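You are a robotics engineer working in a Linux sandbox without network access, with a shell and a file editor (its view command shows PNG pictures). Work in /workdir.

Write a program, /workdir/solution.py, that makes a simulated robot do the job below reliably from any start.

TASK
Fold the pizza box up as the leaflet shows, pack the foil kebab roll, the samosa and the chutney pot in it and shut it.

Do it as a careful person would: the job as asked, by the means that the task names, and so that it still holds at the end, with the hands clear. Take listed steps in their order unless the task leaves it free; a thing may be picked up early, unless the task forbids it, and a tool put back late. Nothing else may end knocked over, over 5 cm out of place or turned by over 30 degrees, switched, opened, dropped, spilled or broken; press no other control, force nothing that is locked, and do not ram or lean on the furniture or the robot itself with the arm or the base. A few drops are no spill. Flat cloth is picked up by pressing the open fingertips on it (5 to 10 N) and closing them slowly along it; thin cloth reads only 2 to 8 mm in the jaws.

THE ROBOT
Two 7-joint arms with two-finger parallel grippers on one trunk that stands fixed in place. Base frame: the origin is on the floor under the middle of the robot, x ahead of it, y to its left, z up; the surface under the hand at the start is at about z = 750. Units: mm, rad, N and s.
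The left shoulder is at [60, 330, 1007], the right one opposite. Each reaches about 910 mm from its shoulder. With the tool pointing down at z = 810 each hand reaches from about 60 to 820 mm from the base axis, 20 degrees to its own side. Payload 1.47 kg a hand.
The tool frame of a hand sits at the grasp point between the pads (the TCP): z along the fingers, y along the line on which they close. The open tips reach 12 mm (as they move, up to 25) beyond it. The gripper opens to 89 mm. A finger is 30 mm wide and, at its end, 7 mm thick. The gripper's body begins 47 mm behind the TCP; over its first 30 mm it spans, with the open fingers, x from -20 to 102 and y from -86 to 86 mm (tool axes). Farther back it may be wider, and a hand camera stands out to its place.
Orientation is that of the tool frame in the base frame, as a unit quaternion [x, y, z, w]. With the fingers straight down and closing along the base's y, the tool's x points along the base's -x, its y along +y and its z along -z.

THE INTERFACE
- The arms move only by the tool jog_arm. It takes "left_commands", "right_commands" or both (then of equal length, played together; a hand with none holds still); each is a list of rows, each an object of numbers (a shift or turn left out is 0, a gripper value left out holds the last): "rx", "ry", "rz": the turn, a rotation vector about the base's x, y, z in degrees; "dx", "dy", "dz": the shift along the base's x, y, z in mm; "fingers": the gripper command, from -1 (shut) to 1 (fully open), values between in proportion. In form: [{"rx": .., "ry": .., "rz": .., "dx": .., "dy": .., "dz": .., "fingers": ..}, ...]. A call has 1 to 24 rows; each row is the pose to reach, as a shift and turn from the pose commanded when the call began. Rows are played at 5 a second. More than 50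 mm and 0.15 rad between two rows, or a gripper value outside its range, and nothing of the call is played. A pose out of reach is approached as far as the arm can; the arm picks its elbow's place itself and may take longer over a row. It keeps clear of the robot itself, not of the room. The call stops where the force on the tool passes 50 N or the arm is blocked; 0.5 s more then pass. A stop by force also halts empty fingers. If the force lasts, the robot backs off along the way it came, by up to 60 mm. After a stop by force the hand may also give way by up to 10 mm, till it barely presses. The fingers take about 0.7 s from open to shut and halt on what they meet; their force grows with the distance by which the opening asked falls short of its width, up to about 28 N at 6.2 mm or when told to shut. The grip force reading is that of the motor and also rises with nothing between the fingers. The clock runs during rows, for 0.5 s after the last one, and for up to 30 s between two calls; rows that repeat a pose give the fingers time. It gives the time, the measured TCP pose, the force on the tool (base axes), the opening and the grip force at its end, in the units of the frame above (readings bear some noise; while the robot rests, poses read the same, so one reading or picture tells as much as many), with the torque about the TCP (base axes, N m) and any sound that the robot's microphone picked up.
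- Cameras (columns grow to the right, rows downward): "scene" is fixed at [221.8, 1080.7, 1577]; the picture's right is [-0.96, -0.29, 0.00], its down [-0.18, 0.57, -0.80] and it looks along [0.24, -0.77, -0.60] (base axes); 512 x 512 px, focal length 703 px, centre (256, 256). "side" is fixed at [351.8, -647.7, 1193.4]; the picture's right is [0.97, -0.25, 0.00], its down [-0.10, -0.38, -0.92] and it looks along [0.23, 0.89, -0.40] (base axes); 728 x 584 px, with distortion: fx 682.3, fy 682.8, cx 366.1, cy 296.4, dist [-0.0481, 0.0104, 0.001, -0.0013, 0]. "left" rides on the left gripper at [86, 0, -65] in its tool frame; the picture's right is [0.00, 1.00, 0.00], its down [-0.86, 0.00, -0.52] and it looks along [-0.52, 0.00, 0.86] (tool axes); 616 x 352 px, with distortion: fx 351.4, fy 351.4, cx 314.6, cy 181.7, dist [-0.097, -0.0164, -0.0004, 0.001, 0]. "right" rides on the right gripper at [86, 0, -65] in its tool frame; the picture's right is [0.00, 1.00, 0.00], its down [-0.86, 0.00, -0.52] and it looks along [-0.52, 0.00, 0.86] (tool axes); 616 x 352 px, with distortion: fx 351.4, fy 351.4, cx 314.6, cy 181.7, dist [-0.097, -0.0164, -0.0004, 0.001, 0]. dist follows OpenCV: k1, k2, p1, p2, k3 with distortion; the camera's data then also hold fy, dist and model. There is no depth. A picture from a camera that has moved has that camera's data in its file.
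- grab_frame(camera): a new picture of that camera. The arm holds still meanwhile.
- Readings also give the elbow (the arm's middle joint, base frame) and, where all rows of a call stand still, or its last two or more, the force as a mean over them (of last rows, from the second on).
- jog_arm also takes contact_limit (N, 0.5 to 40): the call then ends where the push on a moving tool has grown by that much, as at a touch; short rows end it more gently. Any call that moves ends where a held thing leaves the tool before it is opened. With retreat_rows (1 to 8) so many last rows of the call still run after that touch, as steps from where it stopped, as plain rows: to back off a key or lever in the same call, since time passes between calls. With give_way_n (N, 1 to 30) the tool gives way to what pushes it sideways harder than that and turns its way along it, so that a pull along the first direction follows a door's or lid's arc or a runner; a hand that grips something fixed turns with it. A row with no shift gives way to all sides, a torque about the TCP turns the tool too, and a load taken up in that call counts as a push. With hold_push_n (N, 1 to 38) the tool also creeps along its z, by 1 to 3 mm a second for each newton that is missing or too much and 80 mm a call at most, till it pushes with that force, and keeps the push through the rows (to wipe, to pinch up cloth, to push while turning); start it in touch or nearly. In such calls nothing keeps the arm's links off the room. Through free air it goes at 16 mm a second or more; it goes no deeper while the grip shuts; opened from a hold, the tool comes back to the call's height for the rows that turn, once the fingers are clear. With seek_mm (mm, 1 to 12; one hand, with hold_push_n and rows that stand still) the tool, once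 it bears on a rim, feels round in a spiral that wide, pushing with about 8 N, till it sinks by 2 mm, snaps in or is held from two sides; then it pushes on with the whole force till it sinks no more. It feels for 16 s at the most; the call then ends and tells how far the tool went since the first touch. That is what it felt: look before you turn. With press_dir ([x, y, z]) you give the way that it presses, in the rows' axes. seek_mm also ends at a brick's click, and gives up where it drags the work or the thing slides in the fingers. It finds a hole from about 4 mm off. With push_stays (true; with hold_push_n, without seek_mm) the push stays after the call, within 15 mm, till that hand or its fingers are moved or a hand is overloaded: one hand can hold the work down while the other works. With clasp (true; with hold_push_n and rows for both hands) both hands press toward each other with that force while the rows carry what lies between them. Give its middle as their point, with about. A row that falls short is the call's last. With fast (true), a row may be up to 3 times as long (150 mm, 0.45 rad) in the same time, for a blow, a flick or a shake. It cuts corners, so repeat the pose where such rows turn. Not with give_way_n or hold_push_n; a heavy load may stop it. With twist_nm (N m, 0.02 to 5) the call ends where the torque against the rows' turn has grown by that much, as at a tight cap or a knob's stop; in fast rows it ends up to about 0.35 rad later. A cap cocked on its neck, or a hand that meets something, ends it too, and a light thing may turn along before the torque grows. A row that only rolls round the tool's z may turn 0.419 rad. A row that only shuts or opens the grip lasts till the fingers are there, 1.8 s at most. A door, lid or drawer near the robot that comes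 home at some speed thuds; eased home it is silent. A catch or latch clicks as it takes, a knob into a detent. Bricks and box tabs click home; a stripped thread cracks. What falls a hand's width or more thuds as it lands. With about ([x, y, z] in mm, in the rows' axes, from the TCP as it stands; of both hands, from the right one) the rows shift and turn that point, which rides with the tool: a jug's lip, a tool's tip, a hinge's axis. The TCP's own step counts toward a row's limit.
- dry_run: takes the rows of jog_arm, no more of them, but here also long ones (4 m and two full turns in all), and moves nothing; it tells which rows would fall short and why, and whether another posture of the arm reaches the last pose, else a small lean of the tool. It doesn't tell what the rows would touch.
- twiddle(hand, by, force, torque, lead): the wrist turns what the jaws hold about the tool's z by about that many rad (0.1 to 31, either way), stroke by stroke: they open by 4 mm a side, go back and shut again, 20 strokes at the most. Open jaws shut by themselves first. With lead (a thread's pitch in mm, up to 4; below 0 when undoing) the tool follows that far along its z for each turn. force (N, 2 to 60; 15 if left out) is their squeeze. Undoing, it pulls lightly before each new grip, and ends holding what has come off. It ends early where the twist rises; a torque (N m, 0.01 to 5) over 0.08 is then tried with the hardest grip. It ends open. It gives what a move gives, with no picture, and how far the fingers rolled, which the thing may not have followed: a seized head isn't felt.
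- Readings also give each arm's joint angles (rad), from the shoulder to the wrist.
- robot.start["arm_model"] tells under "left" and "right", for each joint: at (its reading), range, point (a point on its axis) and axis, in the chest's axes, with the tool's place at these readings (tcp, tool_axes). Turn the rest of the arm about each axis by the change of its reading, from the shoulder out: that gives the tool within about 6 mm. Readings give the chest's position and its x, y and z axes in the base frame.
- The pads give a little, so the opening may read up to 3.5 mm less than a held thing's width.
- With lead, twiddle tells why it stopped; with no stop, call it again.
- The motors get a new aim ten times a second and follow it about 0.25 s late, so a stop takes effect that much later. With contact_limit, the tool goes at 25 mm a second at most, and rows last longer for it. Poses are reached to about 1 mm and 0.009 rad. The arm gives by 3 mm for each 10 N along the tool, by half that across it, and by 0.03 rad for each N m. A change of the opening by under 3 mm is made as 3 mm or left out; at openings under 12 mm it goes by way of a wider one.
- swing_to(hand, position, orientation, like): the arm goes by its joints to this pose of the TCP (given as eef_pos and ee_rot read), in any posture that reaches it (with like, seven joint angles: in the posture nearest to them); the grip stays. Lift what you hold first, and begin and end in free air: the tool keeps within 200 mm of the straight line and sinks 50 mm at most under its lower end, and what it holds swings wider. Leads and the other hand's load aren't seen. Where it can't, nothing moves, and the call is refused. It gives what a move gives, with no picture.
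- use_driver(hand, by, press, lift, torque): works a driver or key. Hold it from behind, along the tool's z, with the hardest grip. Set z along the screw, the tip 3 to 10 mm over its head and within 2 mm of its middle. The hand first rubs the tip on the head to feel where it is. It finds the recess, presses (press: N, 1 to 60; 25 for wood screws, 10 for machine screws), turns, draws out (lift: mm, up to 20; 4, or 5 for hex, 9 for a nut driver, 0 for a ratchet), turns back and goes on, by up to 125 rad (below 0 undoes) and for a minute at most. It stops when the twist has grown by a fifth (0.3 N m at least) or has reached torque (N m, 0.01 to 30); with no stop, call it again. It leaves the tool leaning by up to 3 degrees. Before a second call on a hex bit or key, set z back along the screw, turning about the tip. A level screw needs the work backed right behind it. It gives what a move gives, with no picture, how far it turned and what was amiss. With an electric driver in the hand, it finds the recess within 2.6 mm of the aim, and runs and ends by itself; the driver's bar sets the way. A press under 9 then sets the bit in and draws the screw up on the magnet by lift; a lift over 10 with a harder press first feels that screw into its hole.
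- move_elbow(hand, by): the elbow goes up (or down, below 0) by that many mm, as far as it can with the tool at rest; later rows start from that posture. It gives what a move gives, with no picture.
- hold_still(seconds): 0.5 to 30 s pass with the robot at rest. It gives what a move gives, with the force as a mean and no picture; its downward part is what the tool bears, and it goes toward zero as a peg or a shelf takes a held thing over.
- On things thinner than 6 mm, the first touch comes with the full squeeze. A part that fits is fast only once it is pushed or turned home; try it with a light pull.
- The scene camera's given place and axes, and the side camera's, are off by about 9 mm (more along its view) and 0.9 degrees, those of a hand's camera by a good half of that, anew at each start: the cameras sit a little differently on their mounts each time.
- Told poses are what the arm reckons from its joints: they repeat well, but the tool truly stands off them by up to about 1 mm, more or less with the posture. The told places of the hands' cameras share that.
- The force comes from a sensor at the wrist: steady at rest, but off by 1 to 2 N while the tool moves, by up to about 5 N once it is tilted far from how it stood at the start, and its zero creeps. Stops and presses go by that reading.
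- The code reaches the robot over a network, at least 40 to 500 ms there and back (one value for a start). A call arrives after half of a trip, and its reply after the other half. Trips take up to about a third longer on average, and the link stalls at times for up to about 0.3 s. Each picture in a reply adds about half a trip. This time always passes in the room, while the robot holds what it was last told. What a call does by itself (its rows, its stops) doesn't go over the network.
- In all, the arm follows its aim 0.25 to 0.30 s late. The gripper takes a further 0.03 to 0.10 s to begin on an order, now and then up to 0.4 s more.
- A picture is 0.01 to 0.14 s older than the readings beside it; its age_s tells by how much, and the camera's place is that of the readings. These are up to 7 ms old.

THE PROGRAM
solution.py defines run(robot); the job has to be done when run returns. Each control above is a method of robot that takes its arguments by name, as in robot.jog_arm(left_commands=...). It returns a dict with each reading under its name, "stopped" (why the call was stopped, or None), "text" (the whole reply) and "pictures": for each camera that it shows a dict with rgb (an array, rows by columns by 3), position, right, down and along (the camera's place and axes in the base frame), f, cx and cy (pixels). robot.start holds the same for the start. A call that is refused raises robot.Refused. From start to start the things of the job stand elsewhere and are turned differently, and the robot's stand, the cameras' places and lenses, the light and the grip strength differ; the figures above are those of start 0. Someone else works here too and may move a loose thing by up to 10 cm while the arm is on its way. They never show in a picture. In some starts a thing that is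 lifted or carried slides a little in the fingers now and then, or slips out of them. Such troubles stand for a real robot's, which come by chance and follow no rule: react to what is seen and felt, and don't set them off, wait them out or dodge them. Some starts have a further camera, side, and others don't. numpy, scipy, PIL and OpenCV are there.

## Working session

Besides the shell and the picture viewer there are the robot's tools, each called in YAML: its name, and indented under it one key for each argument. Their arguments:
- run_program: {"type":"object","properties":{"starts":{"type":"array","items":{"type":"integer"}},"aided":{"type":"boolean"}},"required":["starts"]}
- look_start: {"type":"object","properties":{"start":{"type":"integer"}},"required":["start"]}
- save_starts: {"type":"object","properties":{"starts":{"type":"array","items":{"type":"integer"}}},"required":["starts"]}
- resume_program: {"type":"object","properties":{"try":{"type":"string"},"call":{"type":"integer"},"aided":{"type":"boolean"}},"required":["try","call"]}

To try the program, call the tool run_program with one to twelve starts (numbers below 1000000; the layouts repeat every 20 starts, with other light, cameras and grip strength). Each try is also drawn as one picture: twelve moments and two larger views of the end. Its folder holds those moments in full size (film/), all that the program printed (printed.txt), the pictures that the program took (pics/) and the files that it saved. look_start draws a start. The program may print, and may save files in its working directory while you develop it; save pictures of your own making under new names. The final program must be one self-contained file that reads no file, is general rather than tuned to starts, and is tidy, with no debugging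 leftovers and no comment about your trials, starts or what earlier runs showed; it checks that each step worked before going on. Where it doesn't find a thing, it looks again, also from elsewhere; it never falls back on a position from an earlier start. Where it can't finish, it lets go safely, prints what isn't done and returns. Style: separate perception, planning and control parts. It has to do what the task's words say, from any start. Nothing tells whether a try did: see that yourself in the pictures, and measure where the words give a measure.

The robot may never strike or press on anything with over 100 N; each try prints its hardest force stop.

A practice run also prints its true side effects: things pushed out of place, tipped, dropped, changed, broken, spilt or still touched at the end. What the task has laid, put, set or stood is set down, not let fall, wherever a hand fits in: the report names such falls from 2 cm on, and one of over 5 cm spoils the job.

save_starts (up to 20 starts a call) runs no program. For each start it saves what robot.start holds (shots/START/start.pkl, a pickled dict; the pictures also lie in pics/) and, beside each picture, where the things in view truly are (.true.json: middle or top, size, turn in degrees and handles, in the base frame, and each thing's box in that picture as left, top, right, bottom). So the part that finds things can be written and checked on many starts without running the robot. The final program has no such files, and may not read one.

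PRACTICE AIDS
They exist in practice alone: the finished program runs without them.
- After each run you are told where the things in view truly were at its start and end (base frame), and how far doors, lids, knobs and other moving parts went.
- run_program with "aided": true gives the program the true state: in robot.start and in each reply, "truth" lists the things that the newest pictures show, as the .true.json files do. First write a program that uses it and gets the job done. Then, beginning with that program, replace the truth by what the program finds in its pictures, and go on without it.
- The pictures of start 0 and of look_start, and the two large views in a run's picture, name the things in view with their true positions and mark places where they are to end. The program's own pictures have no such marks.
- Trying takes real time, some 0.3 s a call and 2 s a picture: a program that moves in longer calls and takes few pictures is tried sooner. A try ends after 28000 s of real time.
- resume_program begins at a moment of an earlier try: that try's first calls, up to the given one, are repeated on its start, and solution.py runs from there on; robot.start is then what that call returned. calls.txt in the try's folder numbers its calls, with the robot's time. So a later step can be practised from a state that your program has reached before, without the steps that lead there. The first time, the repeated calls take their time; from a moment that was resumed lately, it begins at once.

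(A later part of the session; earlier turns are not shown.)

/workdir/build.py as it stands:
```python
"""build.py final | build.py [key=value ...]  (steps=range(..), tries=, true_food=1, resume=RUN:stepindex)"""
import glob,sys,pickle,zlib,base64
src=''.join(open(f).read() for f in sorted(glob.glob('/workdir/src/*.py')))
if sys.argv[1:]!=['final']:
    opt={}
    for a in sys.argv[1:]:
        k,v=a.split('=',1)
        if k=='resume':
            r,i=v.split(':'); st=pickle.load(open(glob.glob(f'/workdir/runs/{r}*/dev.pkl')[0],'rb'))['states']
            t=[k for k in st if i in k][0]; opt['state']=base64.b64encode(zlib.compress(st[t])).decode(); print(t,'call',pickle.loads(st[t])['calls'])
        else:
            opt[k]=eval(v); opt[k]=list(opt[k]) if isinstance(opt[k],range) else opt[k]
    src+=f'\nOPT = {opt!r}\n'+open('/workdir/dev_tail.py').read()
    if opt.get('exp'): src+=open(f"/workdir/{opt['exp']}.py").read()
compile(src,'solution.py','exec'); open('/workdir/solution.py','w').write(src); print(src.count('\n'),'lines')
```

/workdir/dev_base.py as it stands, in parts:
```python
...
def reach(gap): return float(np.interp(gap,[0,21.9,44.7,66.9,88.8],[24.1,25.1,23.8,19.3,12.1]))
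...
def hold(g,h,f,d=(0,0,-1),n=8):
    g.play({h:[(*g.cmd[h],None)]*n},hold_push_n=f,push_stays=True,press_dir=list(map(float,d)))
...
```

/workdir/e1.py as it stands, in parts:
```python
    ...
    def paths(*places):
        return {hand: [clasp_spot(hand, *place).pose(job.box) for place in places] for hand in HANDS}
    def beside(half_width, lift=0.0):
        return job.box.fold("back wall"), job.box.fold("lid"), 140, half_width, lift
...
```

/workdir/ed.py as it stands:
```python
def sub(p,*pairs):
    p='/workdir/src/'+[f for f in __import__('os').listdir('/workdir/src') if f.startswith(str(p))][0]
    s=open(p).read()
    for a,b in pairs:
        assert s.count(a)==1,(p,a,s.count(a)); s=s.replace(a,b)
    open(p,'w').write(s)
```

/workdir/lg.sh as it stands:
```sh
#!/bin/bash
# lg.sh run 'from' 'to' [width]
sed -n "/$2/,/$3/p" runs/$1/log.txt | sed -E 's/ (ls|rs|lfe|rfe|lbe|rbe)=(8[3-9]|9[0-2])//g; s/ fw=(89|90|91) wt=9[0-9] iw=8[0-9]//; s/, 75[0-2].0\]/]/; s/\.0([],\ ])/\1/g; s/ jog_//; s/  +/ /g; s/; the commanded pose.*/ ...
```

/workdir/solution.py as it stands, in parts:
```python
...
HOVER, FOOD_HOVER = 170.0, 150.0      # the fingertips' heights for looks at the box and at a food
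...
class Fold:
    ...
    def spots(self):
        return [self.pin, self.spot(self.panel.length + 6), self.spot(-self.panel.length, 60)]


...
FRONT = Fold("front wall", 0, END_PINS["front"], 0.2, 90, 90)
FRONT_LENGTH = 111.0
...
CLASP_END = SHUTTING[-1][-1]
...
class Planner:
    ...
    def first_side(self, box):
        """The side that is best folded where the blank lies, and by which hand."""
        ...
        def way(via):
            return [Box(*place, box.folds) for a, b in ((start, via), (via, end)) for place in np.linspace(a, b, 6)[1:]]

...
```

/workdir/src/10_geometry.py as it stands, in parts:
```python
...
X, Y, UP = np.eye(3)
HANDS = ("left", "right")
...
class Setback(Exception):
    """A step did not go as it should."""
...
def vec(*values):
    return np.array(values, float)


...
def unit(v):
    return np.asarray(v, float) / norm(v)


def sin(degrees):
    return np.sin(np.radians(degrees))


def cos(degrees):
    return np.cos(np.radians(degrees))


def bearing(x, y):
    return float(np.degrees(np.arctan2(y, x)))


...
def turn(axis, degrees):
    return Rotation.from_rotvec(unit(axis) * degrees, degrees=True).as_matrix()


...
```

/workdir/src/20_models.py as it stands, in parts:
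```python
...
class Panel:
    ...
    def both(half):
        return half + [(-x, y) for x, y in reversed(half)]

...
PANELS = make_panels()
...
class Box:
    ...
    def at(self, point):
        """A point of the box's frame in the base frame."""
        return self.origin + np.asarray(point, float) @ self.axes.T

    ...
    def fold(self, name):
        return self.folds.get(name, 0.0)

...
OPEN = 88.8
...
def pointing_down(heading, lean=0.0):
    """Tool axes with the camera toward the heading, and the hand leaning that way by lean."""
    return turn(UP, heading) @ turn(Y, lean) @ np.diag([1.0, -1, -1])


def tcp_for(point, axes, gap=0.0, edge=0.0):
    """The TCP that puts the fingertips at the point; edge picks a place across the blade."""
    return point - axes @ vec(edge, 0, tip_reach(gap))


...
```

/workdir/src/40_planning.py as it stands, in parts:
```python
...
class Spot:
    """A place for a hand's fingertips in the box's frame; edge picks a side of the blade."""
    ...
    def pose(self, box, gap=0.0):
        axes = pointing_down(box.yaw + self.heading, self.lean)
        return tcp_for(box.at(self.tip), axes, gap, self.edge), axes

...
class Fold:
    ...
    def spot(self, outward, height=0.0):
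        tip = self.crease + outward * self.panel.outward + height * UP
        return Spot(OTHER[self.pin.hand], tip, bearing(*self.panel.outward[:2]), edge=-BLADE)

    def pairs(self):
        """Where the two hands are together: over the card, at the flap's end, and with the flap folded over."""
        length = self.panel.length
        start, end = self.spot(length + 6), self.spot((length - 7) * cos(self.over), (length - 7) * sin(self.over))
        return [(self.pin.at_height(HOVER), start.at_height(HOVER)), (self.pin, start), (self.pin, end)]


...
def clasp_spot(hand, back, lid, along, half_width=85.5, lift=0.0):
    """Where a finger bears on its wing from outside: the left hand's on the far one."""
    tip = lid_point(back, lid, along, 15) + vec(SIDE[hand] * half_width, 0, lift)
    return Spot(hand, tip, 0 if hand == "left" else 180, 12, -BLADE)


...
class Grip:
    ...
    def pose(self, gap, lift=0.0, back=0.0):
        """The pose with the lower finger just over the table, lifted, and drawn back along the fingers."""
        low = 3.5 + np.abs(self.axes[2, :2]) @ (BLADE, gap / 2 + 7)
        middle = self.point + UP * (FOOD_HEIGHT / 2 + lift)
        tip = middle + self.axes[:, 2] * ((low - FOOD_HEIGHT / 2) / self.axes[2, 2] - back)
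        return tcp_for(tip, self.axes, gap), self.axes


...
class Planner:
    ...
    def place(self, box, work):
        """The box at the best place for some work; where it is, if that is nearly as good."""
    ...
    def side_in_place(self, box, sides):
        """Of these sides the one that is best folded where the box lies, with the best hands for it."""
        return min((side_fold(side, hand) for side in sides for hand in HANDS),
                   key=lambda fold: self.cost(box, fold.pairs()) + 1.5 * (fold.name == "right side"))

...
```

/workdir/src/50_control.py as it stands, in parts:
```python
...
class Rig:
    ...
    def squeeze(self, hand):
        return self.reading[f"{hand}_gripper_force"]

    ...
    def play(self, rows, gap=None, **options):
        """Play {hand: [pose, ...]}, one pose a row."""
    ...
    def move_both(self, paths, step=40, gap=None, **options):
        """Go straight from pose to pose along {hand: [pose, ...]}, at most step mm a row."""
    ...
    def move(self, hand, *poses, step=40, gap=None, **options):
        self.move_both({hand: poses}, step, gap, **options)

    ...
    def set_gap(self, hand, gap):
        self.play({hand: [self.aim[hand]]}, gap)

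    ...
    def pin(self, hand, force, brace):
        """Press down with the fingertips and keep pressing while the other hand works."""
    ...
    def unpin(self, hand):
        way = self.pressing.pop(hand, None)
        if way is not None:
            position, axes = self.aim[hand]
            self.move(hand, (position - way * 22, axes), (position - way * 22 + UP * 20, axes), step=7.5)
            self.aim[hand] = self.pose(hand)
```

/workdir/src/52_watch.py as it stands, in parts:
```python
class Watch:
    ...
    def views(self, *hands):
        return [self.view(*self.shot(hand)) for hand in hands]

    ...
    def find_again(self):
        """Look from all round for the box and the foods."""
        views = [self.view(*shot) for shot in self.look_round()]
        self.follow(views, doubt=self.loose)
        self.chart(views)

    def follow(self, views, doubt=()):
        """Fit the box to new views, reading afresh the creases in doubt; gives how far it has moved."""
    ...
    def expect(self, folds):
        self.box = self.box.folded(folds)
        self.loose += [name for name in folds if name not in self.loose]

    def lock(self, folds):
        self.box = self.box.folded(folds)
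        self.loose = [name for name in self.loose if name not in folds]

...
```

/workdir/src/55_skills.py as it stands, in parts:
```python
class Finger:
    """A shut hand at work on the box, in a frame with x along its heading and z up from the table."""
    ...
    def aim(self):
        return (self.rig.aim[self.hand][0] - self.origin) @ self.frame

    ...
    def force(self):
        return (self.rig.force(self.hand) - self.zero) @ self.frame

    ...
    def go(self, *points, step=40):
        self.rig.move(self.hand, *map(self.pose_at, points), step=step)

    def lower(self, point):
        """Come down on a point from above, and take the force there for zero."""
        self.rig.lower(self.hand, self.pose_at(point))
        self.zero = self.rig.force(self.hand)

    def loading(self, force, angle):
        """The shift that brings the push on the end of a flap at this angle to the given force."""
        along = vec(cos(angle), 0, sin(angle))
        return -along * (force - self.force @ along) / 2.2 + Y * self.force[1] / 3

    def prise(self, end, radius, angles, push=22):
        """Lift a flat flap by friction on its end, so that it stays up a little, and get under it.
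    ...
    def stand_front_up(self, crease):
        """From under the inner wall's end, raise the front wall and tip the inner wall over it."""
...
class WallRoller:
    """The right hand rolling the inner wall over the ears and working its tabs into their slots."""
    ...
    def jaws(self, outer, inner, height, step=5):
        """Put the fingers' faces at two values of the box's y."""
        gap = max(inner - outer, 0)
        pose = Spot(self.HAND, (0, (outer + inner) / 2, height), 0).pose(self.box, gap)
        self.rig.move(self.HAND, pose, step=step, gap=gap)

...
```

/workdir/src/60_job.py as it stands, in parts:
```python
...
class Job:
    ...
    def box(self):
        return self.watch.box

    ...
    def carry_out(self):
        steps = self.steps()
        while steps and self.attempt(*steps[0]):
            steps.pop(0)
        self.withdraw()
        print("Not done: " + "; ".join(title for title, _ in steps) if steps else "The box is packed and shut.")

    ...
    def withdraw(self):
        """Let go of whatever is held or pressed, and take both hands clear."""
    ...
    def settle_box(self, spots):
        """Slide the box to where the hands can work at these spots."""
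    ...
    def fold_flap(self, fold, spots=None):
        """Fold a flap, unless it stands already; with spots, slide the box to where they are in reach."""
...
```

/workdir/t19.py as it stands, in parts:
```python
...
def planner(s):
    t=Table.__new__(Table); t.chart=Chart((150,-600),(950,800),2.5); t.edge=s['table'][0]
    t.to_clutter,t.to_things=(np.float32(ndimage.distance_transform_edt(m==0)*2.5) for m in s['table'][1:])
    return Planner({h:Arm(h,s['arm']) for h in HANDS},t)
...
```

View /workdir/runs/067_start21/film.png

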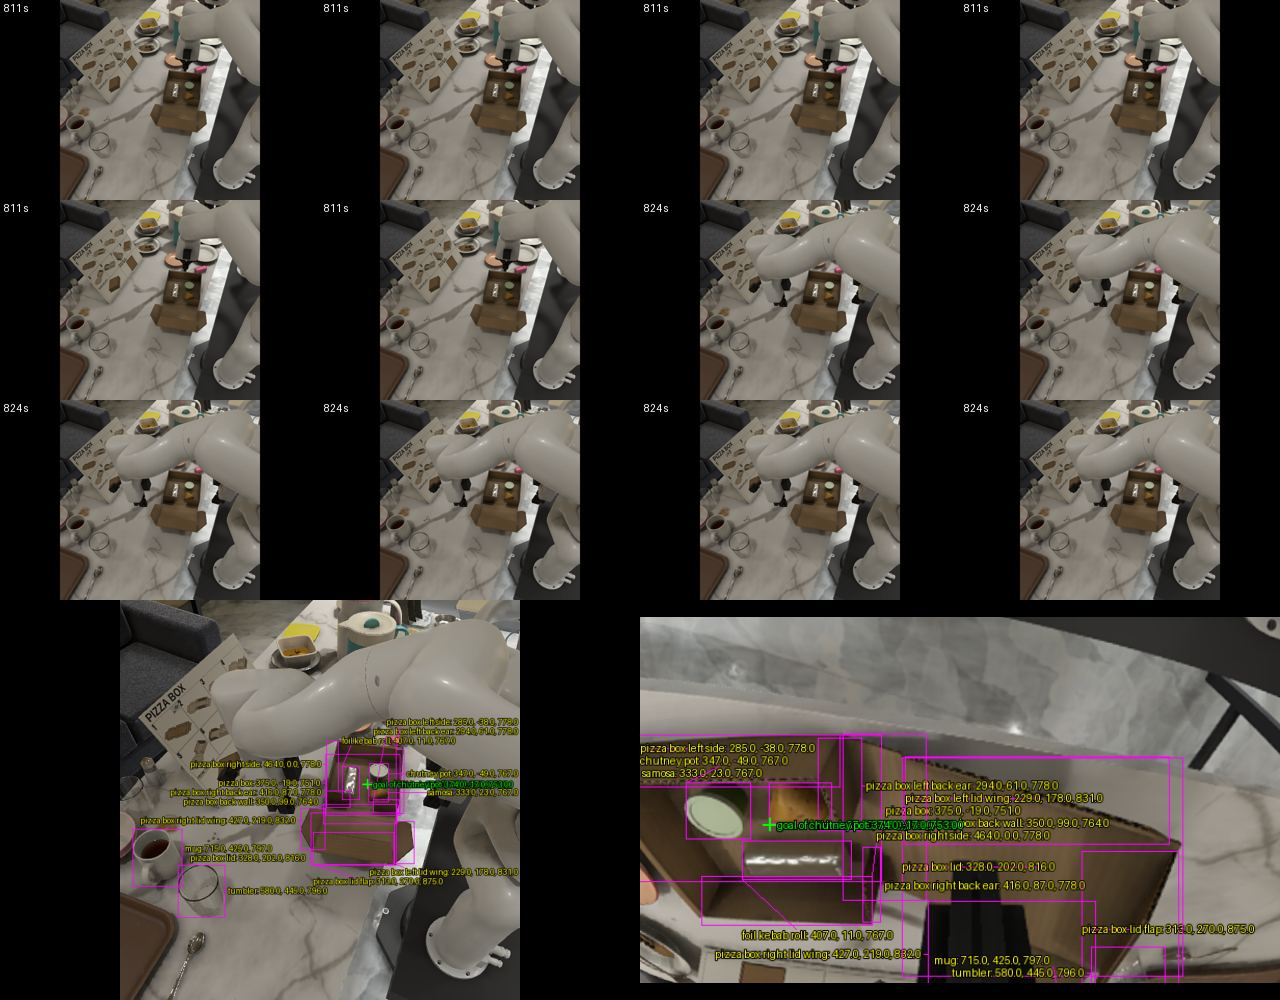

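```bash
cd /workdir && cat t20.py; python3 t20.py; for s in 37 25 34; do ./lg.sh 064_start$s 'STEP stand' 'SETBACK\|DONE' 400 | grep ' r \[.*(l F' | sed -E 's/ \(l F[^)]*\)//; s/\[\[[^]]*\] [-0-9]+//; s/ls=.*rbe=[0-9]+//' | sed -n 6,32p | cut -c1-90; done
```

```text
import re,glob,sys
for d in sorted(glob.glob('runs/06[34]_start*')):
    L=open(d+'/log.txt').read()
    if 'STEP stand' not in L: continue
    L=re.split('SETBACK|DONE',L[L.index('STEP stand'):])[0]
    out=[]
    for l in L.split('\n'):
        m=re.search(r'jog_ r \[.*?\] F\[(.*?)\] g([\d.]+).*\(l F',l)
        if m:
            g=lambda k:(re.search(r' %s=(-?\d+)'%k,l) or [0,'0'])[1]
            out.append((int(g('fw')),int(g('wt')),int(g('iw')),[float(x) for x in m[1].split()],float(m[2])))
    k=next((i for i,o in enumerate(out) if o[1]+o[2]>8),None)
    if k is None: print(d[5:],'-'); continue
    j=next((i for i,o in enumerate(out) if o[0]>85),len(out))
    print(d[5:].replace('_start',':'),' '.join(f"{o[1]}/{o[2]}({-o[3][1]:.0f})" for o in out[k:k+5]),'rest',*(f"{o[1]}/{o[2]}" for o in out[k+6:k+7]),'| up',' '.join(f"{o[1]}/{o[2]}" for o in out[j-1:j+12:2]))
063:10 6/6(23) 11/11(23) 14/23(19) 14/27(19) 9/44(15) rest 0/19 | up 11/37 33/44 36/44 45/48 82/56 96/55 94/67
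063:12 5/5(21) 11/12(22) 14/21(21) 13/31(19) 10/41(15) rest 1/18 | up 11/36 35/40 38/40 52/42 95/43 97/55 89/74
063:3 6/6(22) 11/12(22) 14/20(21) 13/31(18) 10/38(17) rest 1/16 | up 10/30 39/37 44/36 56/38 97/37 98/55 97/63
063:4 5/5(21) 11/12(22) 14/19(21) 11/37(15) 10/41(17) rest 1/17 | up 10/33 37/38 41/38 54/41 95/40 98/53 96/64
063:6 6/6(22) 11/12(22) 14/21(22) 13/31(18) 10/38(17) rest 1/16 | up 9/29 39/36 43/36 57/38 97/39 98/52 96/64
063:7 5/6(22) 11/12(23) 14/20(22) 13/30(20) 10/41(16) rest 1/17 | up 11/35 36/38 40/39 53/41 96/40 97/53 90/72
063:8 5/5(22) 12/12(22) 14/20(21) 13/32(18) 11/39(16) rest 1/17 | up 10/32 38/38 44/39 53/39 96/38 97/54 96/63
064:21 6/6(22) 11/11(21) 14/20(21) 13/29(19) 10/41(16) rest 1/18 | up 10/32 37/39 41/38 55/41 95/40 97/61 96/65
064:22 6/6(22) 10/11(23) 14/22(20) 14/26(19) 10/42(15) rest 1/18 | up 9/32 34/42 40/44 50/46 88/47 97/52 96/64
064:25 6/6(21) 11/12(23) 14/21(21) 13/45(5) 12/58(4) rest | up 12/58
064:29 5/5(22) 11/12(22) 14/21(22) 13/31(18) 11/37(18) rest 1/16 | up 9/27 41/34 47/35 57/35 96/37 98/50 96/64
064:33 5/5(23) 12/12(21) 14/20(21) 12/34(17) 10/39(17) rest 1/17 | up 10/31 37/37 43/39 52/40 96/39 97/53 93/68
064:34 6/6(22) 10/11(21) 14/20(20) 14/29(18) 11/38(16) rest 1/16 | up 10/30 39/36 44/37 56/37 97/38 97/61 96/64
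064:35 5/6(21) 12/12(22) 14/21(20) 12/31(18) 10/40(15) rest 1/17 | up 10/34 37/39 44/40 51/40 94/39 97/61 96/64
064:37 6/6(23) 11/12(21) 14/20(21) 13/32(15) 13/48(5) rest 1/22 | up 11/43 14/64 15/67 15/85 13/125 14/135 38/129
064:39 6/6(22) 11/12(22) 14/21(21) 13/31(18) 10/39(16) rest 1/16 | up 8/28 39/36 44/37 55/38 96/38 97/62 95/65
 # 198 381.9 r [ 437.5 -154.1 774.5] F[ 0.8 -12.7 3.4] g0.0/21.6 ]
 # 199 382.8 r [ 437.5 -154. 774.5] F[ 2. -16. 1.5] g0.0/21.6 ]
 # 200 383.9 r [ 437.3 -153.7 778.5] F[ 1.9 -20.5 0.5] g0.0/22.5  fw=2 wt=1]
 # 201 384.8 r [ 437.3 -153.5 778.7] F[ 3. -21.6 0.4] g0.0/22.2  fw=2 wt=1 iw=1]
 # 202 385.9 r [ 437.3 -152. 785.1] F[ 1.9 -22.9 2.5] g0.0/22.2  wt=6 iw=6]
 # 203 387.2 r [ 437. -149.1 795.9] F[ 0.7 -20.6 5.5] g0.0/21.8  wt=11 iw=12]
 # 204 388.5 r [ 436.6 -144.7 804.6] F[ -0.5 -20.9 9.3] g0.0/21.8  wt=14 iw=20]
 # 205 389.6 r [ 436.3 -139.3 810.2] F[ 0.7 -15.3 10.5] g0.0/19.3  wt=13 iw=32]
 # 206 390.7 r [ 434.2 -128.6 810.3] F[ 1.1 -5.2 3.2] g0.0/21.9  wt=13 iw=48]
 # 207 392.4 r [ 435.2 -138.4 791.5] F[ 0.1 -4.4 2.8] g0.0/22.5  wt=8 iw=39]
 # 208 395 r [ 437.1 -150.1 776.5] F[0.1 0.2 0. ] g0.0/19.5  fw=1 wt=1 iw=22]
 # 209 396.2 r [ 437. -144.9 790.5] F[-0.4 -2.8 0.4] g0.0/22.3  fw=4 wt=4 iw=28]
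 # 210 397.7 r [ 436.6 -138.5 804.7] F[ 0.2 -0.2 -0.8] g0.0/21.9  fw=9 wt=6 iw=31]
 # 211 399 r [ 435.5 -129.6 817.6] F[-0.2 -1.1 -0.5] g0.0/21.9  fw=13 wt=8 iw=36]
 # 212 400.3 r [ 434.7 -117.4 831.5] F[ 0. -2.4 0. ] g0.0/22.2  fw=20 wt=10 iw=40]
 # 213 401.9 r [ 433.6 -101.5 845.2] F[-0.1 -1.5 -0.4] g0.0/22  fw=31 wt=10 iw=41]
 # 214 403.4 r [432.1 -81.6 856.5] F[-0.7 -2.4 1.3] g0.0/22.1  fw=44 wt=11 iw=42]
 # 215 405.1 r [430.3 -57.8 863.5] F[ 0.1 -2.2 2.6] g0.0/22.2  fw=60 wt=11 iw=43]
 # 216 408.4 r [425.7 -1.8 842.6] F[-0.2 -2.1 3.3] g0.0/22  fw=90 wt=18 iw=63]
 # 217 411.7 r [428.6 8. 844.3] F[ 4.4 -4.2 4.1] g0.0/19.5  fw=90 wt=14 iw=64]
 # 218 413.1 r [426.9 -2.4 843.8] F[ 2. -2.4 2.9] g23.6/0  fw=90 wt=15 iw=65]
 # 219 414.6 r [426.8 -12.5 840.3] F[ 0.9 -1.2 2.7] g49.8/0.1  fw=90 wt=15 iw=67]
 # 220 416 r [427.6 -11.1 833.9] F[-0.7 -6.6 9.4] g52.8/0.7  fw=90 wt=15 iw=73]
 # 221 417.2 r [428.8 -11.1 826.2] F[-2.1 -9.1 13.5] g49.0/0.8  fw=90 wt=15 iw=85]
 # 222 418.5 r [425.3 -9.6 806.7] F[-0.2 0.6 2.6] g43.3/0.4  fw=90 wt=14 iw=111]
 # 223 419.6 r [427. -13. 799.4] F[-0.6 1. 3. ] g36.5/0.6  fw=90 wt=13 iw=125]
 # 224 421.4 r [427.1 -15.6 794.7] F[1.4 1.7 0.8] g29.3/0.7  fw=90 wt=14 iw=134] stopped i
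 # 199 413.2 r [ 510.6 -113.1 774.5] F[ -0.8 -10.4 3.9] g0.0/22.5 ]
 # 200 414.5 r [ 510.7 -113. 774.5] F[ -0.4 -15.6 3.1] g0.0/22.1 ]
 # 201 415.7 r [ 510.5 -112.6 778.4] F[ 1.4 -18.1 0.5] g0.0/22  fw=1 wt=1 iw=1]
 # 202 416.9 r [ 510.7 -112.3 776.8] F[ -1.2 -23.2 1.2] g0.0/22  wt=1 iw=1]
 # 203 418.3 r [ 510.6 -111.1 785.3] F[ -0.2 -20.6 2.2] g0.0/21.7  wt=6 iw=6]
 # 204 419.7 r [ 510.7 -107.9 796. ] F[ -2.1 -22.9 6. ] g0.0/22.1  wt=11 iw=12]
 # 205 421.1 r [ 510.4 -103.7 805. ] F[ -2.1 -21.3 9.9] g0.0/21.8  wt=14 iw=21]
 # 206 422.4 r [507.1 -89.4 808. ] F[ 0.4 -4.6 2.9] g0.0/21.8  wt=13 iw=45]
 # 207 424 r [506.6 -78.7 808.6] F[ 0.2 -3.7 2.3] g0.0/21.5  fw=2 wt=12 iw=58]
 # 199 399.5 r [ 422.2 -185. 774.2] F[ -1.4 -15. 2.9] g0.0/17.9 ]
 # 200 400.6 r [ 422.2 -184.4 779.5] F[ 1.6 -20.2 1.3] g0.0/18.3  fw=1 wt=2 iw=2]
 # 201 401.6 r [ 422.3 -184.3 778.6] F[ -0.4 -22. 1.1] g0.0/17.8  wt=2 iw=2]
 # 202 402.7 r [ 422.2 -183.1 785.1] F[ 0. -22.3 2.9] g0.0/18.1  wt=6 iw=6]
 # 203 404.1 r [ 422. -180.6 794.2] F[ -1.3 -21. 5.3] g0.0/18.1  wt=10 iw=11]
 # 204 405.5 r [ 422. -175.4 804.8] F[ -2.4 -19.7 9.1] g0.0/18  wt=14 iw=20]
 # 205 406.7 r [ 421.8 -171.6 810.2] F[ -1.4 -17.7 10.8] g0.0/17.8  wt=14 iw=29]
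 # 206 407.9 r [ 421.5 -167.6 814. ] F[ -1.5 -16.4 13.5] g0.0/17.7  wt=11 iw=38]
 # 207 409.8 r [ 421.8 -181.2 793.5] F[ 2.8 -5.6 2.4] g0.0/18.2  wt=2 iw=20]
 # 208 412.2 r [ 422.1 -182.9 775.9] F[-0.3 -2.3 1. ] g0.0/18.2  wt=1 iw=16]
 # 209 413.6 r [ 421.7 -177.4 790.7] F[-0.9 -4.2 1.2] g0.0/18  fw=2 wt=6 iw=25]
 # 210 414.9 r [ 421.7 -171.1 804.8] F[ 0.5 -2.5 0.5] g0.0/17.9  fw=8 wt=8 iw=28]
 # 211 416.3 r [ 420.9 -162.8 818.4] F[ 0.4 -2.3 0.3] g0.0/17.6  fw=14 wt=10 iw=30]
 # 212 417.9 r [ 420.4 -151.1 832.7] F[-0.4 -1.5 -0.1] g0.0/17.6  fw=23 wt=10 iw=32]
 # 213 419.5 r [ 419.7 -134. 847.4] F[-0.8 -1.7 0.2] g0.0/17.5  fw=35 wt=11 iw=32]
 # 214 421.1 r [ 419.5 -113.3 858.3] F[ 0.7 -2. 1.5] g0.0/18  fw=48 wt=11 iw=32]
 # 215 422.8 r [418.1 -89. 865. ] F[ 0.2 -1.4 2.1] g0.0/18.2  fw=66 wt=10 iw=30]
 # 216 426.2 r [415.8 -31.8 843.3] F[ 0. -2.2 3.6] g0.0/18.2  fw=90 wt=38 iw=39]
 # 217 429.6 r [423.2 -22.6 844.3] F[14.5 -0.2 0. ] g0.0/17.4  fw=90 wt=39 iw=36]
 # 218 431.1 r [422.3 -34.7 843. ] F[15.6 1.5 -4.4] g23.6/0  fw=90 wt=42 iw=36]
 # 219 432 r [422.5 -44.3 840. ] F[13.5 1.7 -1.6] g49.1/0.1  fw=90 wt=44 iw=37]
 # 220 433.2 r [424.1 -42.9 835.4] F[11.4 -2.5 7.7] g52.7/0.6  fw=90 wt=47 iw=37]
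 # 221 434.4 r [425.8 -40.5 829. ] F[12.6 -1.4 11.2] g49.7/2  fw=90 wt=56 iw=37]
 # 222 435.8 r [425.3 -40.3 813.8] F[11.9 1. 10.3] g43.6/2.6  fw=90 wt=78 iw=37]
 # 223 436.9 r [417.3 -42.9 800.7] F[ 0.7 -0.2 5.3] g36.0/1.3  fw=90 wt=97 iw=38]
 # 224 438.1 r [417.3 -47.1 795.7] F[-0.3 -2.1 7.1] g26.8/3.7  fw=90 wt=98 iw=53]
 # 225 439.8 r [417.4 -49.6 794.6] F[-0.2 -0.5 12.1] g22.9/8.6  fw=90 wt=97 iw=61]
```

```bash
cd /workdir && cat > /tmp/e.py <<'EOF'
import sys; sys.path.insert(0,'/workdir')
from ed import sub
sub('50',
('''        self.pressing[hand] = way
        self.play({hand: [self.aim[hand]] * 10}, hold_push_n=float(min(38, force * push @ way)),
                  push_stays=True, press_dir=way.tolist())
''','''        try:
            self.play({hand: [self.aim[hand]] * 10}, hold_push_n=float(min(38, force * push @ way)),
                      push_stays=True, press_dir=way.tolist())
        except Setback as setback:
            if "blocked" not in str(setback) or force < 30:
                raise
            return self.pin(hand, 0.88 * force, brace)      # stretched far out, the arm gives too much
        self.pressing[hand] = way
'''),
('''(position - way * 22, axes), (position - way * 22 + UP * 20, axes), step=7.5)''','''(position - way * 34, axes), (position - way * 34 + UP * 14, axes), step=7.5)'''))
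sub('55',
('''    def prise(self, end, radius, angles, push=22):''','''    def prise(self, end, radius, angles):'''),
('''        def arc_to(angle, force):
''','''        def push(angle):
            """The higher the flap's end, the less of a push it takes, and the sooner it snaps through."""
            return np.interp(angle, (12, 37), (22, 12))

        def arc_to(angle, force):
'''),
('''        self.go(arc_to(5, push), step=3.5)
        for _ in range(5):
            if not 4 < self.force[0] < push - 1:
                break
            self.go(self.aim + 1.5 * self.loading(push + 1, 5), step=2)
        for angle in angles:
            self.go(arc_to(angle, push), step=3.5)
            if self.force[0] < 4:
                raise Setback("the finger slipped off the flap's end")
''','''        self.go(arc_to(5, push(5)), step=3.5)
        for _ in range(5):
            if not 4 < self.force[0] < push(5) - 1:
                break
            self.go(self.aim + 1.5 * self.loading(push(5) + 1, 5), step=2)
        for angle in angles:
            self.go(arc_to(angle, push(angle)), step=3.5)
            if self.force[0] < 4 and angle < 25:
                raise Setback("the finger slipped off the flap's end")
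            if self.force[0] < push(angle) / 2 and angle >= 25:
                break
'''),
('''    def push_over(self, crease, length, over):
        """From under a flap's end, fold it to an angle, dwell there and ease it back."""
''','''    def reach_under(self, end):
        """Get under the end of a flap that has been lifted before."""
        self.go((end + 6, 0, 1.5), (end - 4, 0, 1.5), step=4)
        return np.zeros(3)

    def push_up(self, crease, length):
        """From under a flap's end, push it most of the way up; gives the force that this takes."""
'''),
('''        if self.force[0] < 1.5:
            raise Setback("the flap did not come up with the finger")
''','''        return self.force[0]

    def push_over(self, crease, length, over):
        """Fold a flap on to an angle, dwell there and ease it back."""
'''),
('''    def roll(self):
        """With one finger on the inner wall, open the other behind the front wall and close on both."""
        self.jaws(-56.5, -56.5, 68, 40)
        self.jaws(-80, -56.5, 68, 40)
        self.jaws(-104, -54, 66, 40)
        for angle, outer in self.OUTER:
            inner = -90 + 38 * sin(angle) - 1.5 * cos(angle)
            self.jaws(outer, inner, 56 + 38 * cos(angle) + 1.5 * sin(angle) - (6.4 if angle > 110 else 0))
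''','''    def roll_to(self, angle, outer):
        inner = -90 + 38 * sin(angle) - 1.5 * cos(angle)
        self.jaws(outer, inner, 56 + 38 * cos(angle) + 1.5 * sin(angle) - (6.4 if angle > 110 else 0))

    def straddle(self):
        """With one finger on the inner wall, open the other behind the front wall."""
        self.jaws(-56.5, -56.5, 68, 40)
        self.jaws(-80, -56.5, 68, 40)
        self.jaws(-104, -54, 66, 40)
        self.roll_to(90, -104)
        self.roll_to(105, -102)

    def catch(self):
        """Straddle a wall that has been rolled before and has sprung back, and push it upright."""
        self.jaws(-150, -70, HOVER - 50, 40)
        self.jaws(-150, -70, 36, 12)
        self.jaws(-99, -34, 36)
        self.jaws(-99, -34, 49)
        self.jaws(-99, -60, 49)

    def roll(self):
        """Close the jaws on both walls, bearing the inner one down."""
        for angle, outer in ((120, -99), (135, -98.5), (150, -98), (165, -98), (175, -98)):
            self.roll_to(angle, outer)
'''),
('''    OUTER = ((90, -104), (105, -102), (120, -99), (135, -98.5), (150, -98), (165, -98), (175, -98))
''',''))
sub('60',
('''        for hand in HANDS:
            for action in''','''        for hand in sorted(HANDS, key=self.rig.pressing.__contains__):
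            for action in'''),
('''    def settle_box(self, spots):
        """Slide the box to where the hands can work at these spots."""''','''    def settle_box(self, work):
        """Slide the box to where the hands can do this work."""'''),
('self.planner.place(self.box, spots)','self.planner.place(self.box, work)'),
('self.planner.first_side(self.box)','self.planner.side_in_place(self.box, HANDS)'),
('TRAY_WORK + fold.spots())','TRAY_WORK + fold.pairs())'),
('''    def fold_flap(self, fold, spots=None):
        """Fold a flap, unless it stands already; with spots, slide the box to where they are in reach."""''',
'''    def fold_flap(self, fold, work=None):
        """Fold a flap, unless it stands already; at wish, slide the box to the place for some work first."""'''),
('''        if spots:
            self.settle_box(spots)''','''        if work:
            self.settle_box(work)'''),
('''        if self.box.fold(fold.name) < 12:
            crease = finger.prise(length, length, (11, 22, 33))
        else:
            crease = np.zeros(3)
            finger.go((length + 6, 0, 1.5), (length - 4, 0, 1.5), step=4)
''','''        flat = self.box.fold(fold.name) < 12
        crease = finger.prise(length, length, (11, 22, 33)) if flat else finger.reach_under(length)
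        if finger.push_up(crease, length) < 1.5 and flat:
            raise Setback(f"the {fold.name} did not come up with the finger")
'''),
('''        finger = Finger(rig, self.box, FRONT.spot(0))
        finger.lower((FRONT_LENGTH + 6, 0, 6))
        self.watch.expect({name: self.box.fold(name) for name in ("front wall", "wall top", "inner wall")})
        crease = finger.prise(FRONT_LENGTH, 57.5, (10, 20, 30, 37, 43))
        finger.stand_front_up(crease)
        x, y, _ = self.box.at(-Y * (crease[0] + 0.8))
        roller = WallRoller(rig, replace(self.box, x=x, y=y), finger.zero)
        roller.roll()
''','''        self.watch.expect({name: self.box.fold(name) for name in FRONT_PANELS})
        roller = self.straddle_front()
        roller.roll()
'''),
('''        rig.move(finger.hand, FRONT.spot(40, HOVER).pose(self.box))
        rig.unpin(FRONT.pin.hand)
        tray = {name: 90 for name in PANELS if name.endswith(("side", "ear", "front wall", "wall top", "inner wall"))}
        self.watch.expect({name: 90 for name in tray if "wall" in name})
        self.watch.follow(self.watch.views(finger.hand), doubt=["front wall", "wall top"])
''','''        rig.move(roller.HAND, FRONT.spot(40, HOVER).pose(self.box))
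        rig.unpin(FRONT.pin.hand)
        self.watch.expect(dict.fromkeys(FRONT_PANELS, 90))
        self.watch.follow(self.watch.views(roller.HAND), doubt=["front wall", "wall top"])
'''),
('''        self.watch.lock({**tray, "left back ear": 86, "right back ear": 86})
''','''        tray = [name for name in PANELS if name.endswith(("side", "ear", *FRONT_PANELS))]
        self.watch.lock({name: 86 if "back ear" in name else 90 for name in tray})

    def straddle_front(self):
        """Stand the front wall up from however it lies, and get the jaws round it and the inner wall."""
        rig, curl = self.rig, sum(map(self.box.fold, FRONT_PANELS))
        if curl > 125:
            roller = WallRoller(rig, self.box, rig.force(WallRoller.HAND))
            roller.catch()
            return roller
        finger = Finger(rig, self.box, FRONT.spot(0))
        finger.lower((FRONT_LENGTH + 6, 0, 6))
        crease = finger.prise(FRONT_LENGTH, 57.5, (10, 20, 30, 37, 43)) if curl < 10 else finger.reach_under(FRONT_LENGTH)
        finger.stand_front_up(crease)
        x, y, _ = self.box.at(-Y * (crease[0] + 0.8))
        roller = WallRoller(rig, replace(self.box, x=x, y=y), finger.zero)
        roller.straddle()
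        return roller
'''),
('''                   "right": clasp_spot("right", *CLASP_END, 128, 100).pose(self.box)})
        rig.move_both(paths(beside(128, 70)))''','''                   "right": clasp_spot("right", *CLASP_END, 70, 110).pose(self.box)})
        rig.move_both(paths(beside(128, 70)), 22)'''))
sub('40',('FRONT_LENGTH = 111.0\n','FRONT_PANELS, FRONT_LENGTH = ("front wall", "wall top", "inner wall"), 111.0\n'))
EOF
python3 /tmp/e.py; grep -n "SETBACK\|^STEP" runs/064_start37/log.txt | tail -4; grep -A4 -m1 "^SETBACK" runs/064_start37/log.txt | cut -c1-150;  python3 build.py "resume=064_start37:stand" "steps=[5]" tries=3
```

```text
175:STEP stand the front wall up and roll it over call 162 cpu 9
325:SETBACK stopped in row 1 (right hand): the force on the tool changed by as much as was asked; the commanded pose now lies on the row's line, as far along as the tool got line [1968, 1741, 1484, 1331, 1140, 1133, 1130, 1107] ['logged', 'roll_front', 'press_home', 'lower', 'lower', 'move', 'move_both', 'play']
380:SETBACK the flap's end was not where it was seen line [1968, 1735, 1360] ['logged', 'roll_front', 'prise']
435:SETBACK the flap's end was not where it was seen line [1968, 1735, 1360] ['logged', 'roll_front', 'prise']
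SETBACK stopped in row 1 (right hand): the force on the tool changed by as much as was asked; the commanded pose now lies on the row's line, as far al
  # 312 513.9 jog_ l [407.9  79.8 921.9] F[ 0.   0.2 -0.6] g0.0/22.4 [[420.0, 66.0, 752.0] 4.0 ls=90 rs=90 lfe=90 rfe=90 lbe=86 rbe=86 fw=90 wt=20 iw=
  # 313 515.8 jog_ r [427.7 -26.8 826.8] F[ 0.6 -1.   2.3] g23.2/0.5 [[419.0, 69.0, 751.0] 4.0 ls=90 rs=90 lfe=89 rfe=89 lbe=86 rbe=86 fw=79 wt=33 iw=
  # 314 517.2 jog_ r [426.9 -25.7 939.3] F[-0.3  0.6  0.1] g22.8/0.1 [[417.0, 74.0, 752.0] 4.0 ls=90 rs=90 lfe=87 rfe=87 lbe=86 rbe=86 fw=52 wt=33 iw=
  # 315 519.2 swin l [ 330.   329.7 1080.1] F[ 0.5 -0.4  0. ] g0.0/22.5 [[417.0, 74.0, 752.0] 4.0 ls=90 rs=90 lfe=87 rfe=87 lbe=86 rbe=86 fw=52 wt=33 
stand the front wall up and roll it over call 162
2042 lines
```

```bash
cd /workdir && cat > e1.py <<'EOF'

def experiment(job):
    rig=job.rig; rig.aim={h:rig.pose(h) for h in HANDS}
    job.watch.expect(dict.fromkeys(FRONT_PANELS,0)); job.watch.find_again(); job.carry_out()
EOF
python3 build.py "resume=064_start37:stand" "steps=[5]" tries=2 "exp='e1'"
```

```text
stand the front wall up and roll it over call 162
2046 lines
```

resume_program:
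  try: "064_start37"
  call: 316
  aided: true

```text
start 37: the program ran to its end; ended at 645 s after 69 calls; force stops 1, the hardest at 50 N; side effects: pick holder/cap on the floor; toothpick was pushed out of place; toothpick was pushed out of place; pick holder was pushed out of place; salt was pushed out of place; toothpick was pushed out of place; picture: runs/068_start37/film.png
truly, at the start (base frame, mm): pizza box middle [481.0, 61.0, 751.0], turned 13.0 degrees; foil kebab roll middle [668.0, 46.0, 764.0], turned -98.0 degrees; pizza box inside top [481.0, 63.0, 753.0], turned 13.0 degrees; samosa middle [663.0, 188.0, 764.0], turned 109.0 degrees; chutney pot middle [646.0, -177.0, 764.0], turned 106.0 degrees; tumbler middle [630.0, 395.0, 796.0], turned -90.0 degrees; pizza box right lid wing middle [532.0, 324.0, 751.0], turned to 0.0 degrees (shut 90.0, open 0.0); pizza box lid middle [427.0, 296.0, 751.0], turned to 0.0 degrees (shut 90.0, open 0.0); pizza box left front ear middle [394.0, -85.0, 751.0], turned to -0.0 degrees (shut 90.0, open 0.0); pizza box right back ear middle [569.0, 207.0, 751.0], turned to 0.0 degrees (shut 90.0, open 0.0); pizza box inner wall middle [522.0, -117.0, 751.0], turned to -0.0 degrees (shut 90.0, open 0.0); toothpick holder middle [379.0, -261.0, 764.0], turned -46.0 degrees; pizza box wall top middle [515.0, -88.0, 751.0], turned to -0.0 degrees (shut 90.0, open 0.0); pizza box front wall middle [509.0, -59.0, 751.0], turned to -0.0 degrees (shut 90.0, open 0.0); pizza box lid flap middle [402.0, 407.0, 751.0], turned to 0.0 degrees (shut 90.0, open 0.0); holder cap middle [354.0, -284.0, 764.0], turned -49.0 degrees
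truly, at the end (base frame, mm): pizza box middle [489.0, -183.0, 773.0], turned -65.0 degrees; foil kebab roll middle [668.0, 46.0, 764.0], turned -98.0 degrees; pizza box inside top [490.0, -183.0, 775.0], turned -65.0 degrees; samosa middle [664.0, 186.0, 764.0], turned 108.0 degrees; chutney pot middle [646.0, -178.0, 764.0], turned 106.0 degrees; pizza box wall top middle [359.0, -242.0, 800.0], turned to 33.5 degrees (shut 90.0, open 0.0); pizza box inner wall middle [381.0, -232.0, 795.0], turned to 131.6 degrees (shut 90.0, open 0.0); pizza box right front ear middle [433.0, -277.0, 797.0], turned to 98.1 degrees (shut 90.0, open 0.0); pizza box front wall middle [381.0, -233.0, 783.0], turned to 35.7 degrees (shut 90.0, open 0.0); pizza box left front ear middle [380.0, -164.0, 794.0], turned to 98.1 degrees (shut 90.0, open 0.0); pizza box right side middle [525.0, -267.0, 802.0], turned to 89.6 degrees (shut 90.0, open 0.0); pizza box left side middle [449.0, -100.0, 797.0], turned to 89.6 degrees (shut 90.0, open 0.0); curry plate middle [396.0, -417.0, 764.0], turned -50.0 degrees; jug lid middle [582.0, -503.0, 970.0], turned 28.0 degrees; peach saucer middle [545.0, -295.0, 761.0], turned -90.0 degrees; pizza box right back ear middle [600.0, -200.0, 806.0], turned to 84.4 degrees (shut 90.0, open 0.0)
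truly, parts that move: pizza box right lid wing turns from 90 (shut) to 0 (open) degrees: 0 at the start, 0 to 0.1 on the way, 0.1 at the end; pizza box lid turns from 90 (shut) to 0 (open) degrees: 0 at the start, -0.4 to 0.2 on the way, -0.4 at the end; pizza box left front ear turns from 90 (shut) to 0 (open) degrees: -0 at the start, -74.3 to 150.9 on the way, 98.1 at the end; pizza box right back ear turns from 90 (shut) to 0 (open) degrees: 0 at the start, -75.1 to 152.8 on the way, 84.4 at the end; pizza box inner wall turns from 90 (shut) to 0 (open) degrees: -0 at the start, -0 to 144.5 on the way, 131.6 at the end; pizza box wall top turns from 90 (shut) to 0 (open) degrees: -0 at the start, -0 to 61.7 on the way, 33.5 at the end; pizza box front wall turns from 90 (shut) to 0 (open) degrees: -0 at the start, -0.1 to 90.6 on the way, 35.7 at the end; pizza box lid flap turns from 90 (shut) to 0 (open) degrees: 0 at the start, 0 to 0 on the way, 0 at the end
Setback in the step 'stand the front wall up and roll it over': the inner wall did not roll over
Setback in the step 'stand the front wall up and roll it over': stopped (right hand): the held thing left the tool; the commanded pose is now the measured one
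Not done: stand the front wall up and roll it over
```

```bash
cd /workdir && ./lg.sh 068_start37 'STEP stand' 'FAILED' 400 | sed -E 's/ \(l F[^)]*\)//; s/ls=.*rbe=[0-9]+//' | sed -n '22,$p' | cut -c1-150
```

```text
FIT 9 q=0.96 err 0.2 -0.1 0.2/89.9/87.3/85.5/89.9 rfe=33/87.3/86 fw=52/51.9 wt=52/33.2 iw=55/80.4
 # 197 584 swin l [ 329.3 330.2 1079.7] F[0.5 0.1 0.2] g0.0/23.2 [[418, 74] 4 fw=52 wt=33 iw=80]
 # 198 585.9 swin r [ 435.1 -154.4 944.2] F[ 0.2 -0.1 0.3] g0.0/22.5 [[418, 74] 4 fw=52 wt=33 iw=80]
 # 199 587.9 swin l [416.6 87. 947.5] F[ 0.2 0. -0.1] g0.0/22.8 [[418, 74] 4 fw=52 wt=33 iw=80]
FIT 10 q=0.78 err 0 -0.2 0.2/89.9/87.3/85.5/89.9 rfe=33/87.3/86 fw=52/51.9 wt=52/33.2 iw=55/80.4
 # 201 589.7 l [417.6 87.4 873.5] F[ 0.5 -0.2 -0.2] g0.0/22.9 [[418, 74] 4 fw=52 wt=33 iw=80]
 # 202 594 l [417.8 87.1 783.6] F[ 0.3 -0.2 0.4] g0.0/23 [[418, 74] 4 fw=52 wt=33 iw=80]
 # 203 596.6 l [415.3 86.4 780.1] F[-1.4 7. 35.2] g0.0/21.4 [[418, 74] 4 fw=52 wt=33 iw=80]
FIT 11 q=0.77 err 0.1 -0.4 0.2/89.9/87.3/85.5/89.9 rfe=33/87.3/86 fw=53/51.9 wt=52/33.2 iw=55/80.4
 # 205 600.6 r [426.2 -35.1 885.5] F[0.1 0.1 0.3] g79.4/0 [[418, 74] 4 fw=52 wt=33 iw=80]
 # 206 602.9 r [425.6 -35.7 801.3] F[-0.1 0.2 0.6] g79.4/0 [[418, 74] 4 fw=52 wt=33 iw=80]
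 # 207 605.5 r [422.9 1. 802.9] F[ 0.5 -11.6 -2. ] g63.8/0.1 [[418, 74] 4 fw=82 wt=33 iw=80]
 # 208 606.8 r [420.7 -1.1 806.1] F[ 3.4 -6.6 -17.4] g62.7/0 [[418, 74] 4 fw=80 wt=33 iw=80]
 # 209 608.1 r [421.1 -6.5 816. ] F[ -0.4 -1. -17.6] g49.8/26.4 [[418, 74, 755] 4 fw=80 wt=7 iw=111 bw=2]
 # 210 609.6 r [422. -3.4 809.8] F[-7.2 -5.8 4.1] g50.2/18.3 [[419, 74] 4 fw=86 wt=7 iw=107]
 # 211 610.7 r [422. -2.4 805.7] F[-9.1 -3.3 8.8] g47.5/22.1 [[419, 74] 5 fw=88 wt=3 iw=115]
 # 212 612.3 r [422.9 -6.9 797.1] F[-6.2 -1.3 4. ] g42.9/25.5 [[419, 74] 5 fw=86 wt=5 iw=127]
 # 213 613.5 r [423. -7.1 795.9] F[-8.2 3.5 6. ] g41.4/21.5 [[419, 74] 5 fw=86 wt=5 iw=128]
 # 214 614.4 r [422.7 -7.1 794.1] F[-6.3 8.7 4.1] g39.5/22.7 [[419, 73] 5 fw=87 wt=5 iw=130]
 # 215 615.8 r [423.4 -8.8 789.6] F[-2.9 11. -5.2] g33.8/21.8 [[419, 73] 5 fw=89 wt=7 iw=134]
SETBACK the inner wall did not roll over line [2028, 1783, 1514] ['logged', 'roll_front', 'roll']
 # 216 617.7 r [424.2 -9.1 790.1] F[ 2.4 -0.2 1.7] g47.9/1.5 [[419, 72] 5 fw=81 wt=27 iw=101]
 # 217 618.7 r [421.4 -12.5 793.8] F[ 1.5 -2.1 0.2] g50.5/8 [[419, 72] 4 fw=76 wt=18 iw=102] stopped in row 2 (left hand): the force on the tool passe
 # 218 620.4 l [416. 83.8 940. ] F[0.1 0.3 0.1] g0.0/22.7 [[420, 74] 4 fw=75 wt=19 iw=103]
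 # 219 622.4 swin l [ 330.1 330.1 1080.1] F[0.2 0.8 0.1] g0.0/23.2 [[420, 74] 4 fw=75 wt=19 iw=103]
 # 220 623.9 r [422.4 -11.9 940.1] F[-0.1 0.4 -0.6] g50.5/6.8 [[421, 66, 863] 4 fw=55 wt=18 iw=102 bw=3]
 # 221 626 swin r [ 330.1 -270. 1080.4] F[0.2 0.5 0. ] g50.9/7.8 [[390, -267, 977] -90 fw=42 wt=14 iw=100 bw=2]
 # 222 627 l [ 330.1 330.1 1080.2] F[0.4 0.3 0.1] g0.0/23.2 r [ 330.3 -270. 1080.2] F[ 0.3 0.7 -0.1] g50.9/24.9 [[397, -267, 980] -90 fw=35 wt=8 iw=11
 # 223 629.6 swin l [ 309.7 230.2 1120. ] F[0.3 0.2 0. ] g0.0/22.5 [[396, -267, 980] -90 fw=36 wt=5 iw=120 bw=2]
 # 224 632.8 swin r [ 310.4 -190.3 1120.4] F[0.7 1.3 1.3] g48.6/24.6 [[374, -225, 1028] -159 fw=35 wt=4 iw=121]
 # 227 636.9 swin l [ 639.8 199.8 1090.1] F[0.2 0.2 0.4] g0.0/23.4 [[374, -225, 1028] -159 fw=35 wt=4 iw=121]
 # 228 639.2 swin r [ 513.5 -187.8 1137.5] F[ 0. 1.9 -0.9] g7.2/27.5 [[556, -170, 1035] -61 fw=31 wt=36 iw=144 bw=8] stopped (right hand): the held th
FAILED stand the front wall up and roll it over [[556, -170, 1035] -61 fw=31 wt=36 iw=144 bw=8]
```

```bash
cd /workdir && cat > /tmp/e.py <<'EOF'
import sys; sys.path.insert(0,'/workdir')
from ed import sub
sub('50',
('''        if self.gap(hand) > 1.2:
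            self.set_gap(hand, self.gap(hand) + 14)
''','''        """Unless the jaws are shut on nothing, open them until they are well clear of what they hold."""
        touching = self.gap(hand) > 1.2
        while touching and self.gap(hand) < OPEN - 4:
            before, touching = self.gap(hand), self.squeeze(hand) > 1
            self.set_gap(hand, before + 14)
            touching = touching and self.gap(hand) > before + 5
'''))
sub('55',
('''    def jaws(self, outer, inner, height, step=5):
        """Put the fingers' faces at two values of the box's y."""
        gap = max(inner - outer, 0)
        pose = Spot(self.HAND, (0, (outer + inner) / 2, height), 0).pose(self.box, gap)
        self.rig.move(self.HAND, pose, step=step, gap=gap)
''','''    def jaws(self, outer, inner, height, step=5, higher=0.0):
        """Put the fingertips' faces at two values of the box's y, at wish the inner one higher."""
        gap = np.hypot(inner - outer, higher)
        axes = turn(self.box.axes[:, 0], bearing(inner - outer, higher)) @ pointing_down(self.box.yaw)
        middle = self.box.at((0, (outer + inner) / 2, height + higher / 2))
        self.rig.move(self.HAND, (tcp_for(middle, axes, gap), axes), step=step, gap=gap)
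'''),
('''        self.jaws(-150, -70, HOVER - 50, 40)
        self.jaws(-150, -70, 36, 12)
        self.jaws(-99, -34, 36)
        self.jaws(-99, -34, 49)
        self.jaws(-99, -60, 49)
''','''        self.jaws(-146, -66, HOVER - 50, 40)
        self.jaws(-146, -66, 36, 12)
        self.jaws(-98, -20, 36)
        self.jaws(-98, -22, 42, higher=24)
        self.jaws(-98, -54, 46, higher=17)
        self.jaws(-99, -54, 44)
'''))
EOF
python3 /tmp/e.py; grep -n "g2[0-9].[0-9]/2[0-9]" runs/064_start34/log.txt | sed -n 1,3p | cut -c1-90
cat > e1.py <<'EOF'

def experiment(job):
    rig=job.rig; rig.aim={h:rig.pose(h) for h in HANDS}
    rig.pressing['left']=unit(vec(-.3,.1,-1)); job.withdraw()
    job.watch.expect(dict.fromkeys(FRONT_PANELS,0)); job.watch.find_again(); job.carry_out()
EOF
python3 build.py "resume=064_start34:stand" "steps=[5]" tries=1 "exp='e1'"
```

```text
239:  # 226 440.7 jog_ r [417.7 -50.8 794.8] F[-2.5  0.6 16. ] g21.6/20.2 (l F[-1.5  6.1 3
240:  # 227 441.7 jog_ r [417.7 -50.9 794.8] F[-2.7  0.  17.9] g21.6/20.0 (l F[-1.3  6.  3
241:  # 228 442.6 jog_ r [417.8 -51.1 794.8] F[3.2 5.5 3.6] g21.2/20.5 (l F[-1.6  5.9 36.5
stand the front wall up and roll it over call 163
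2053 lines
```

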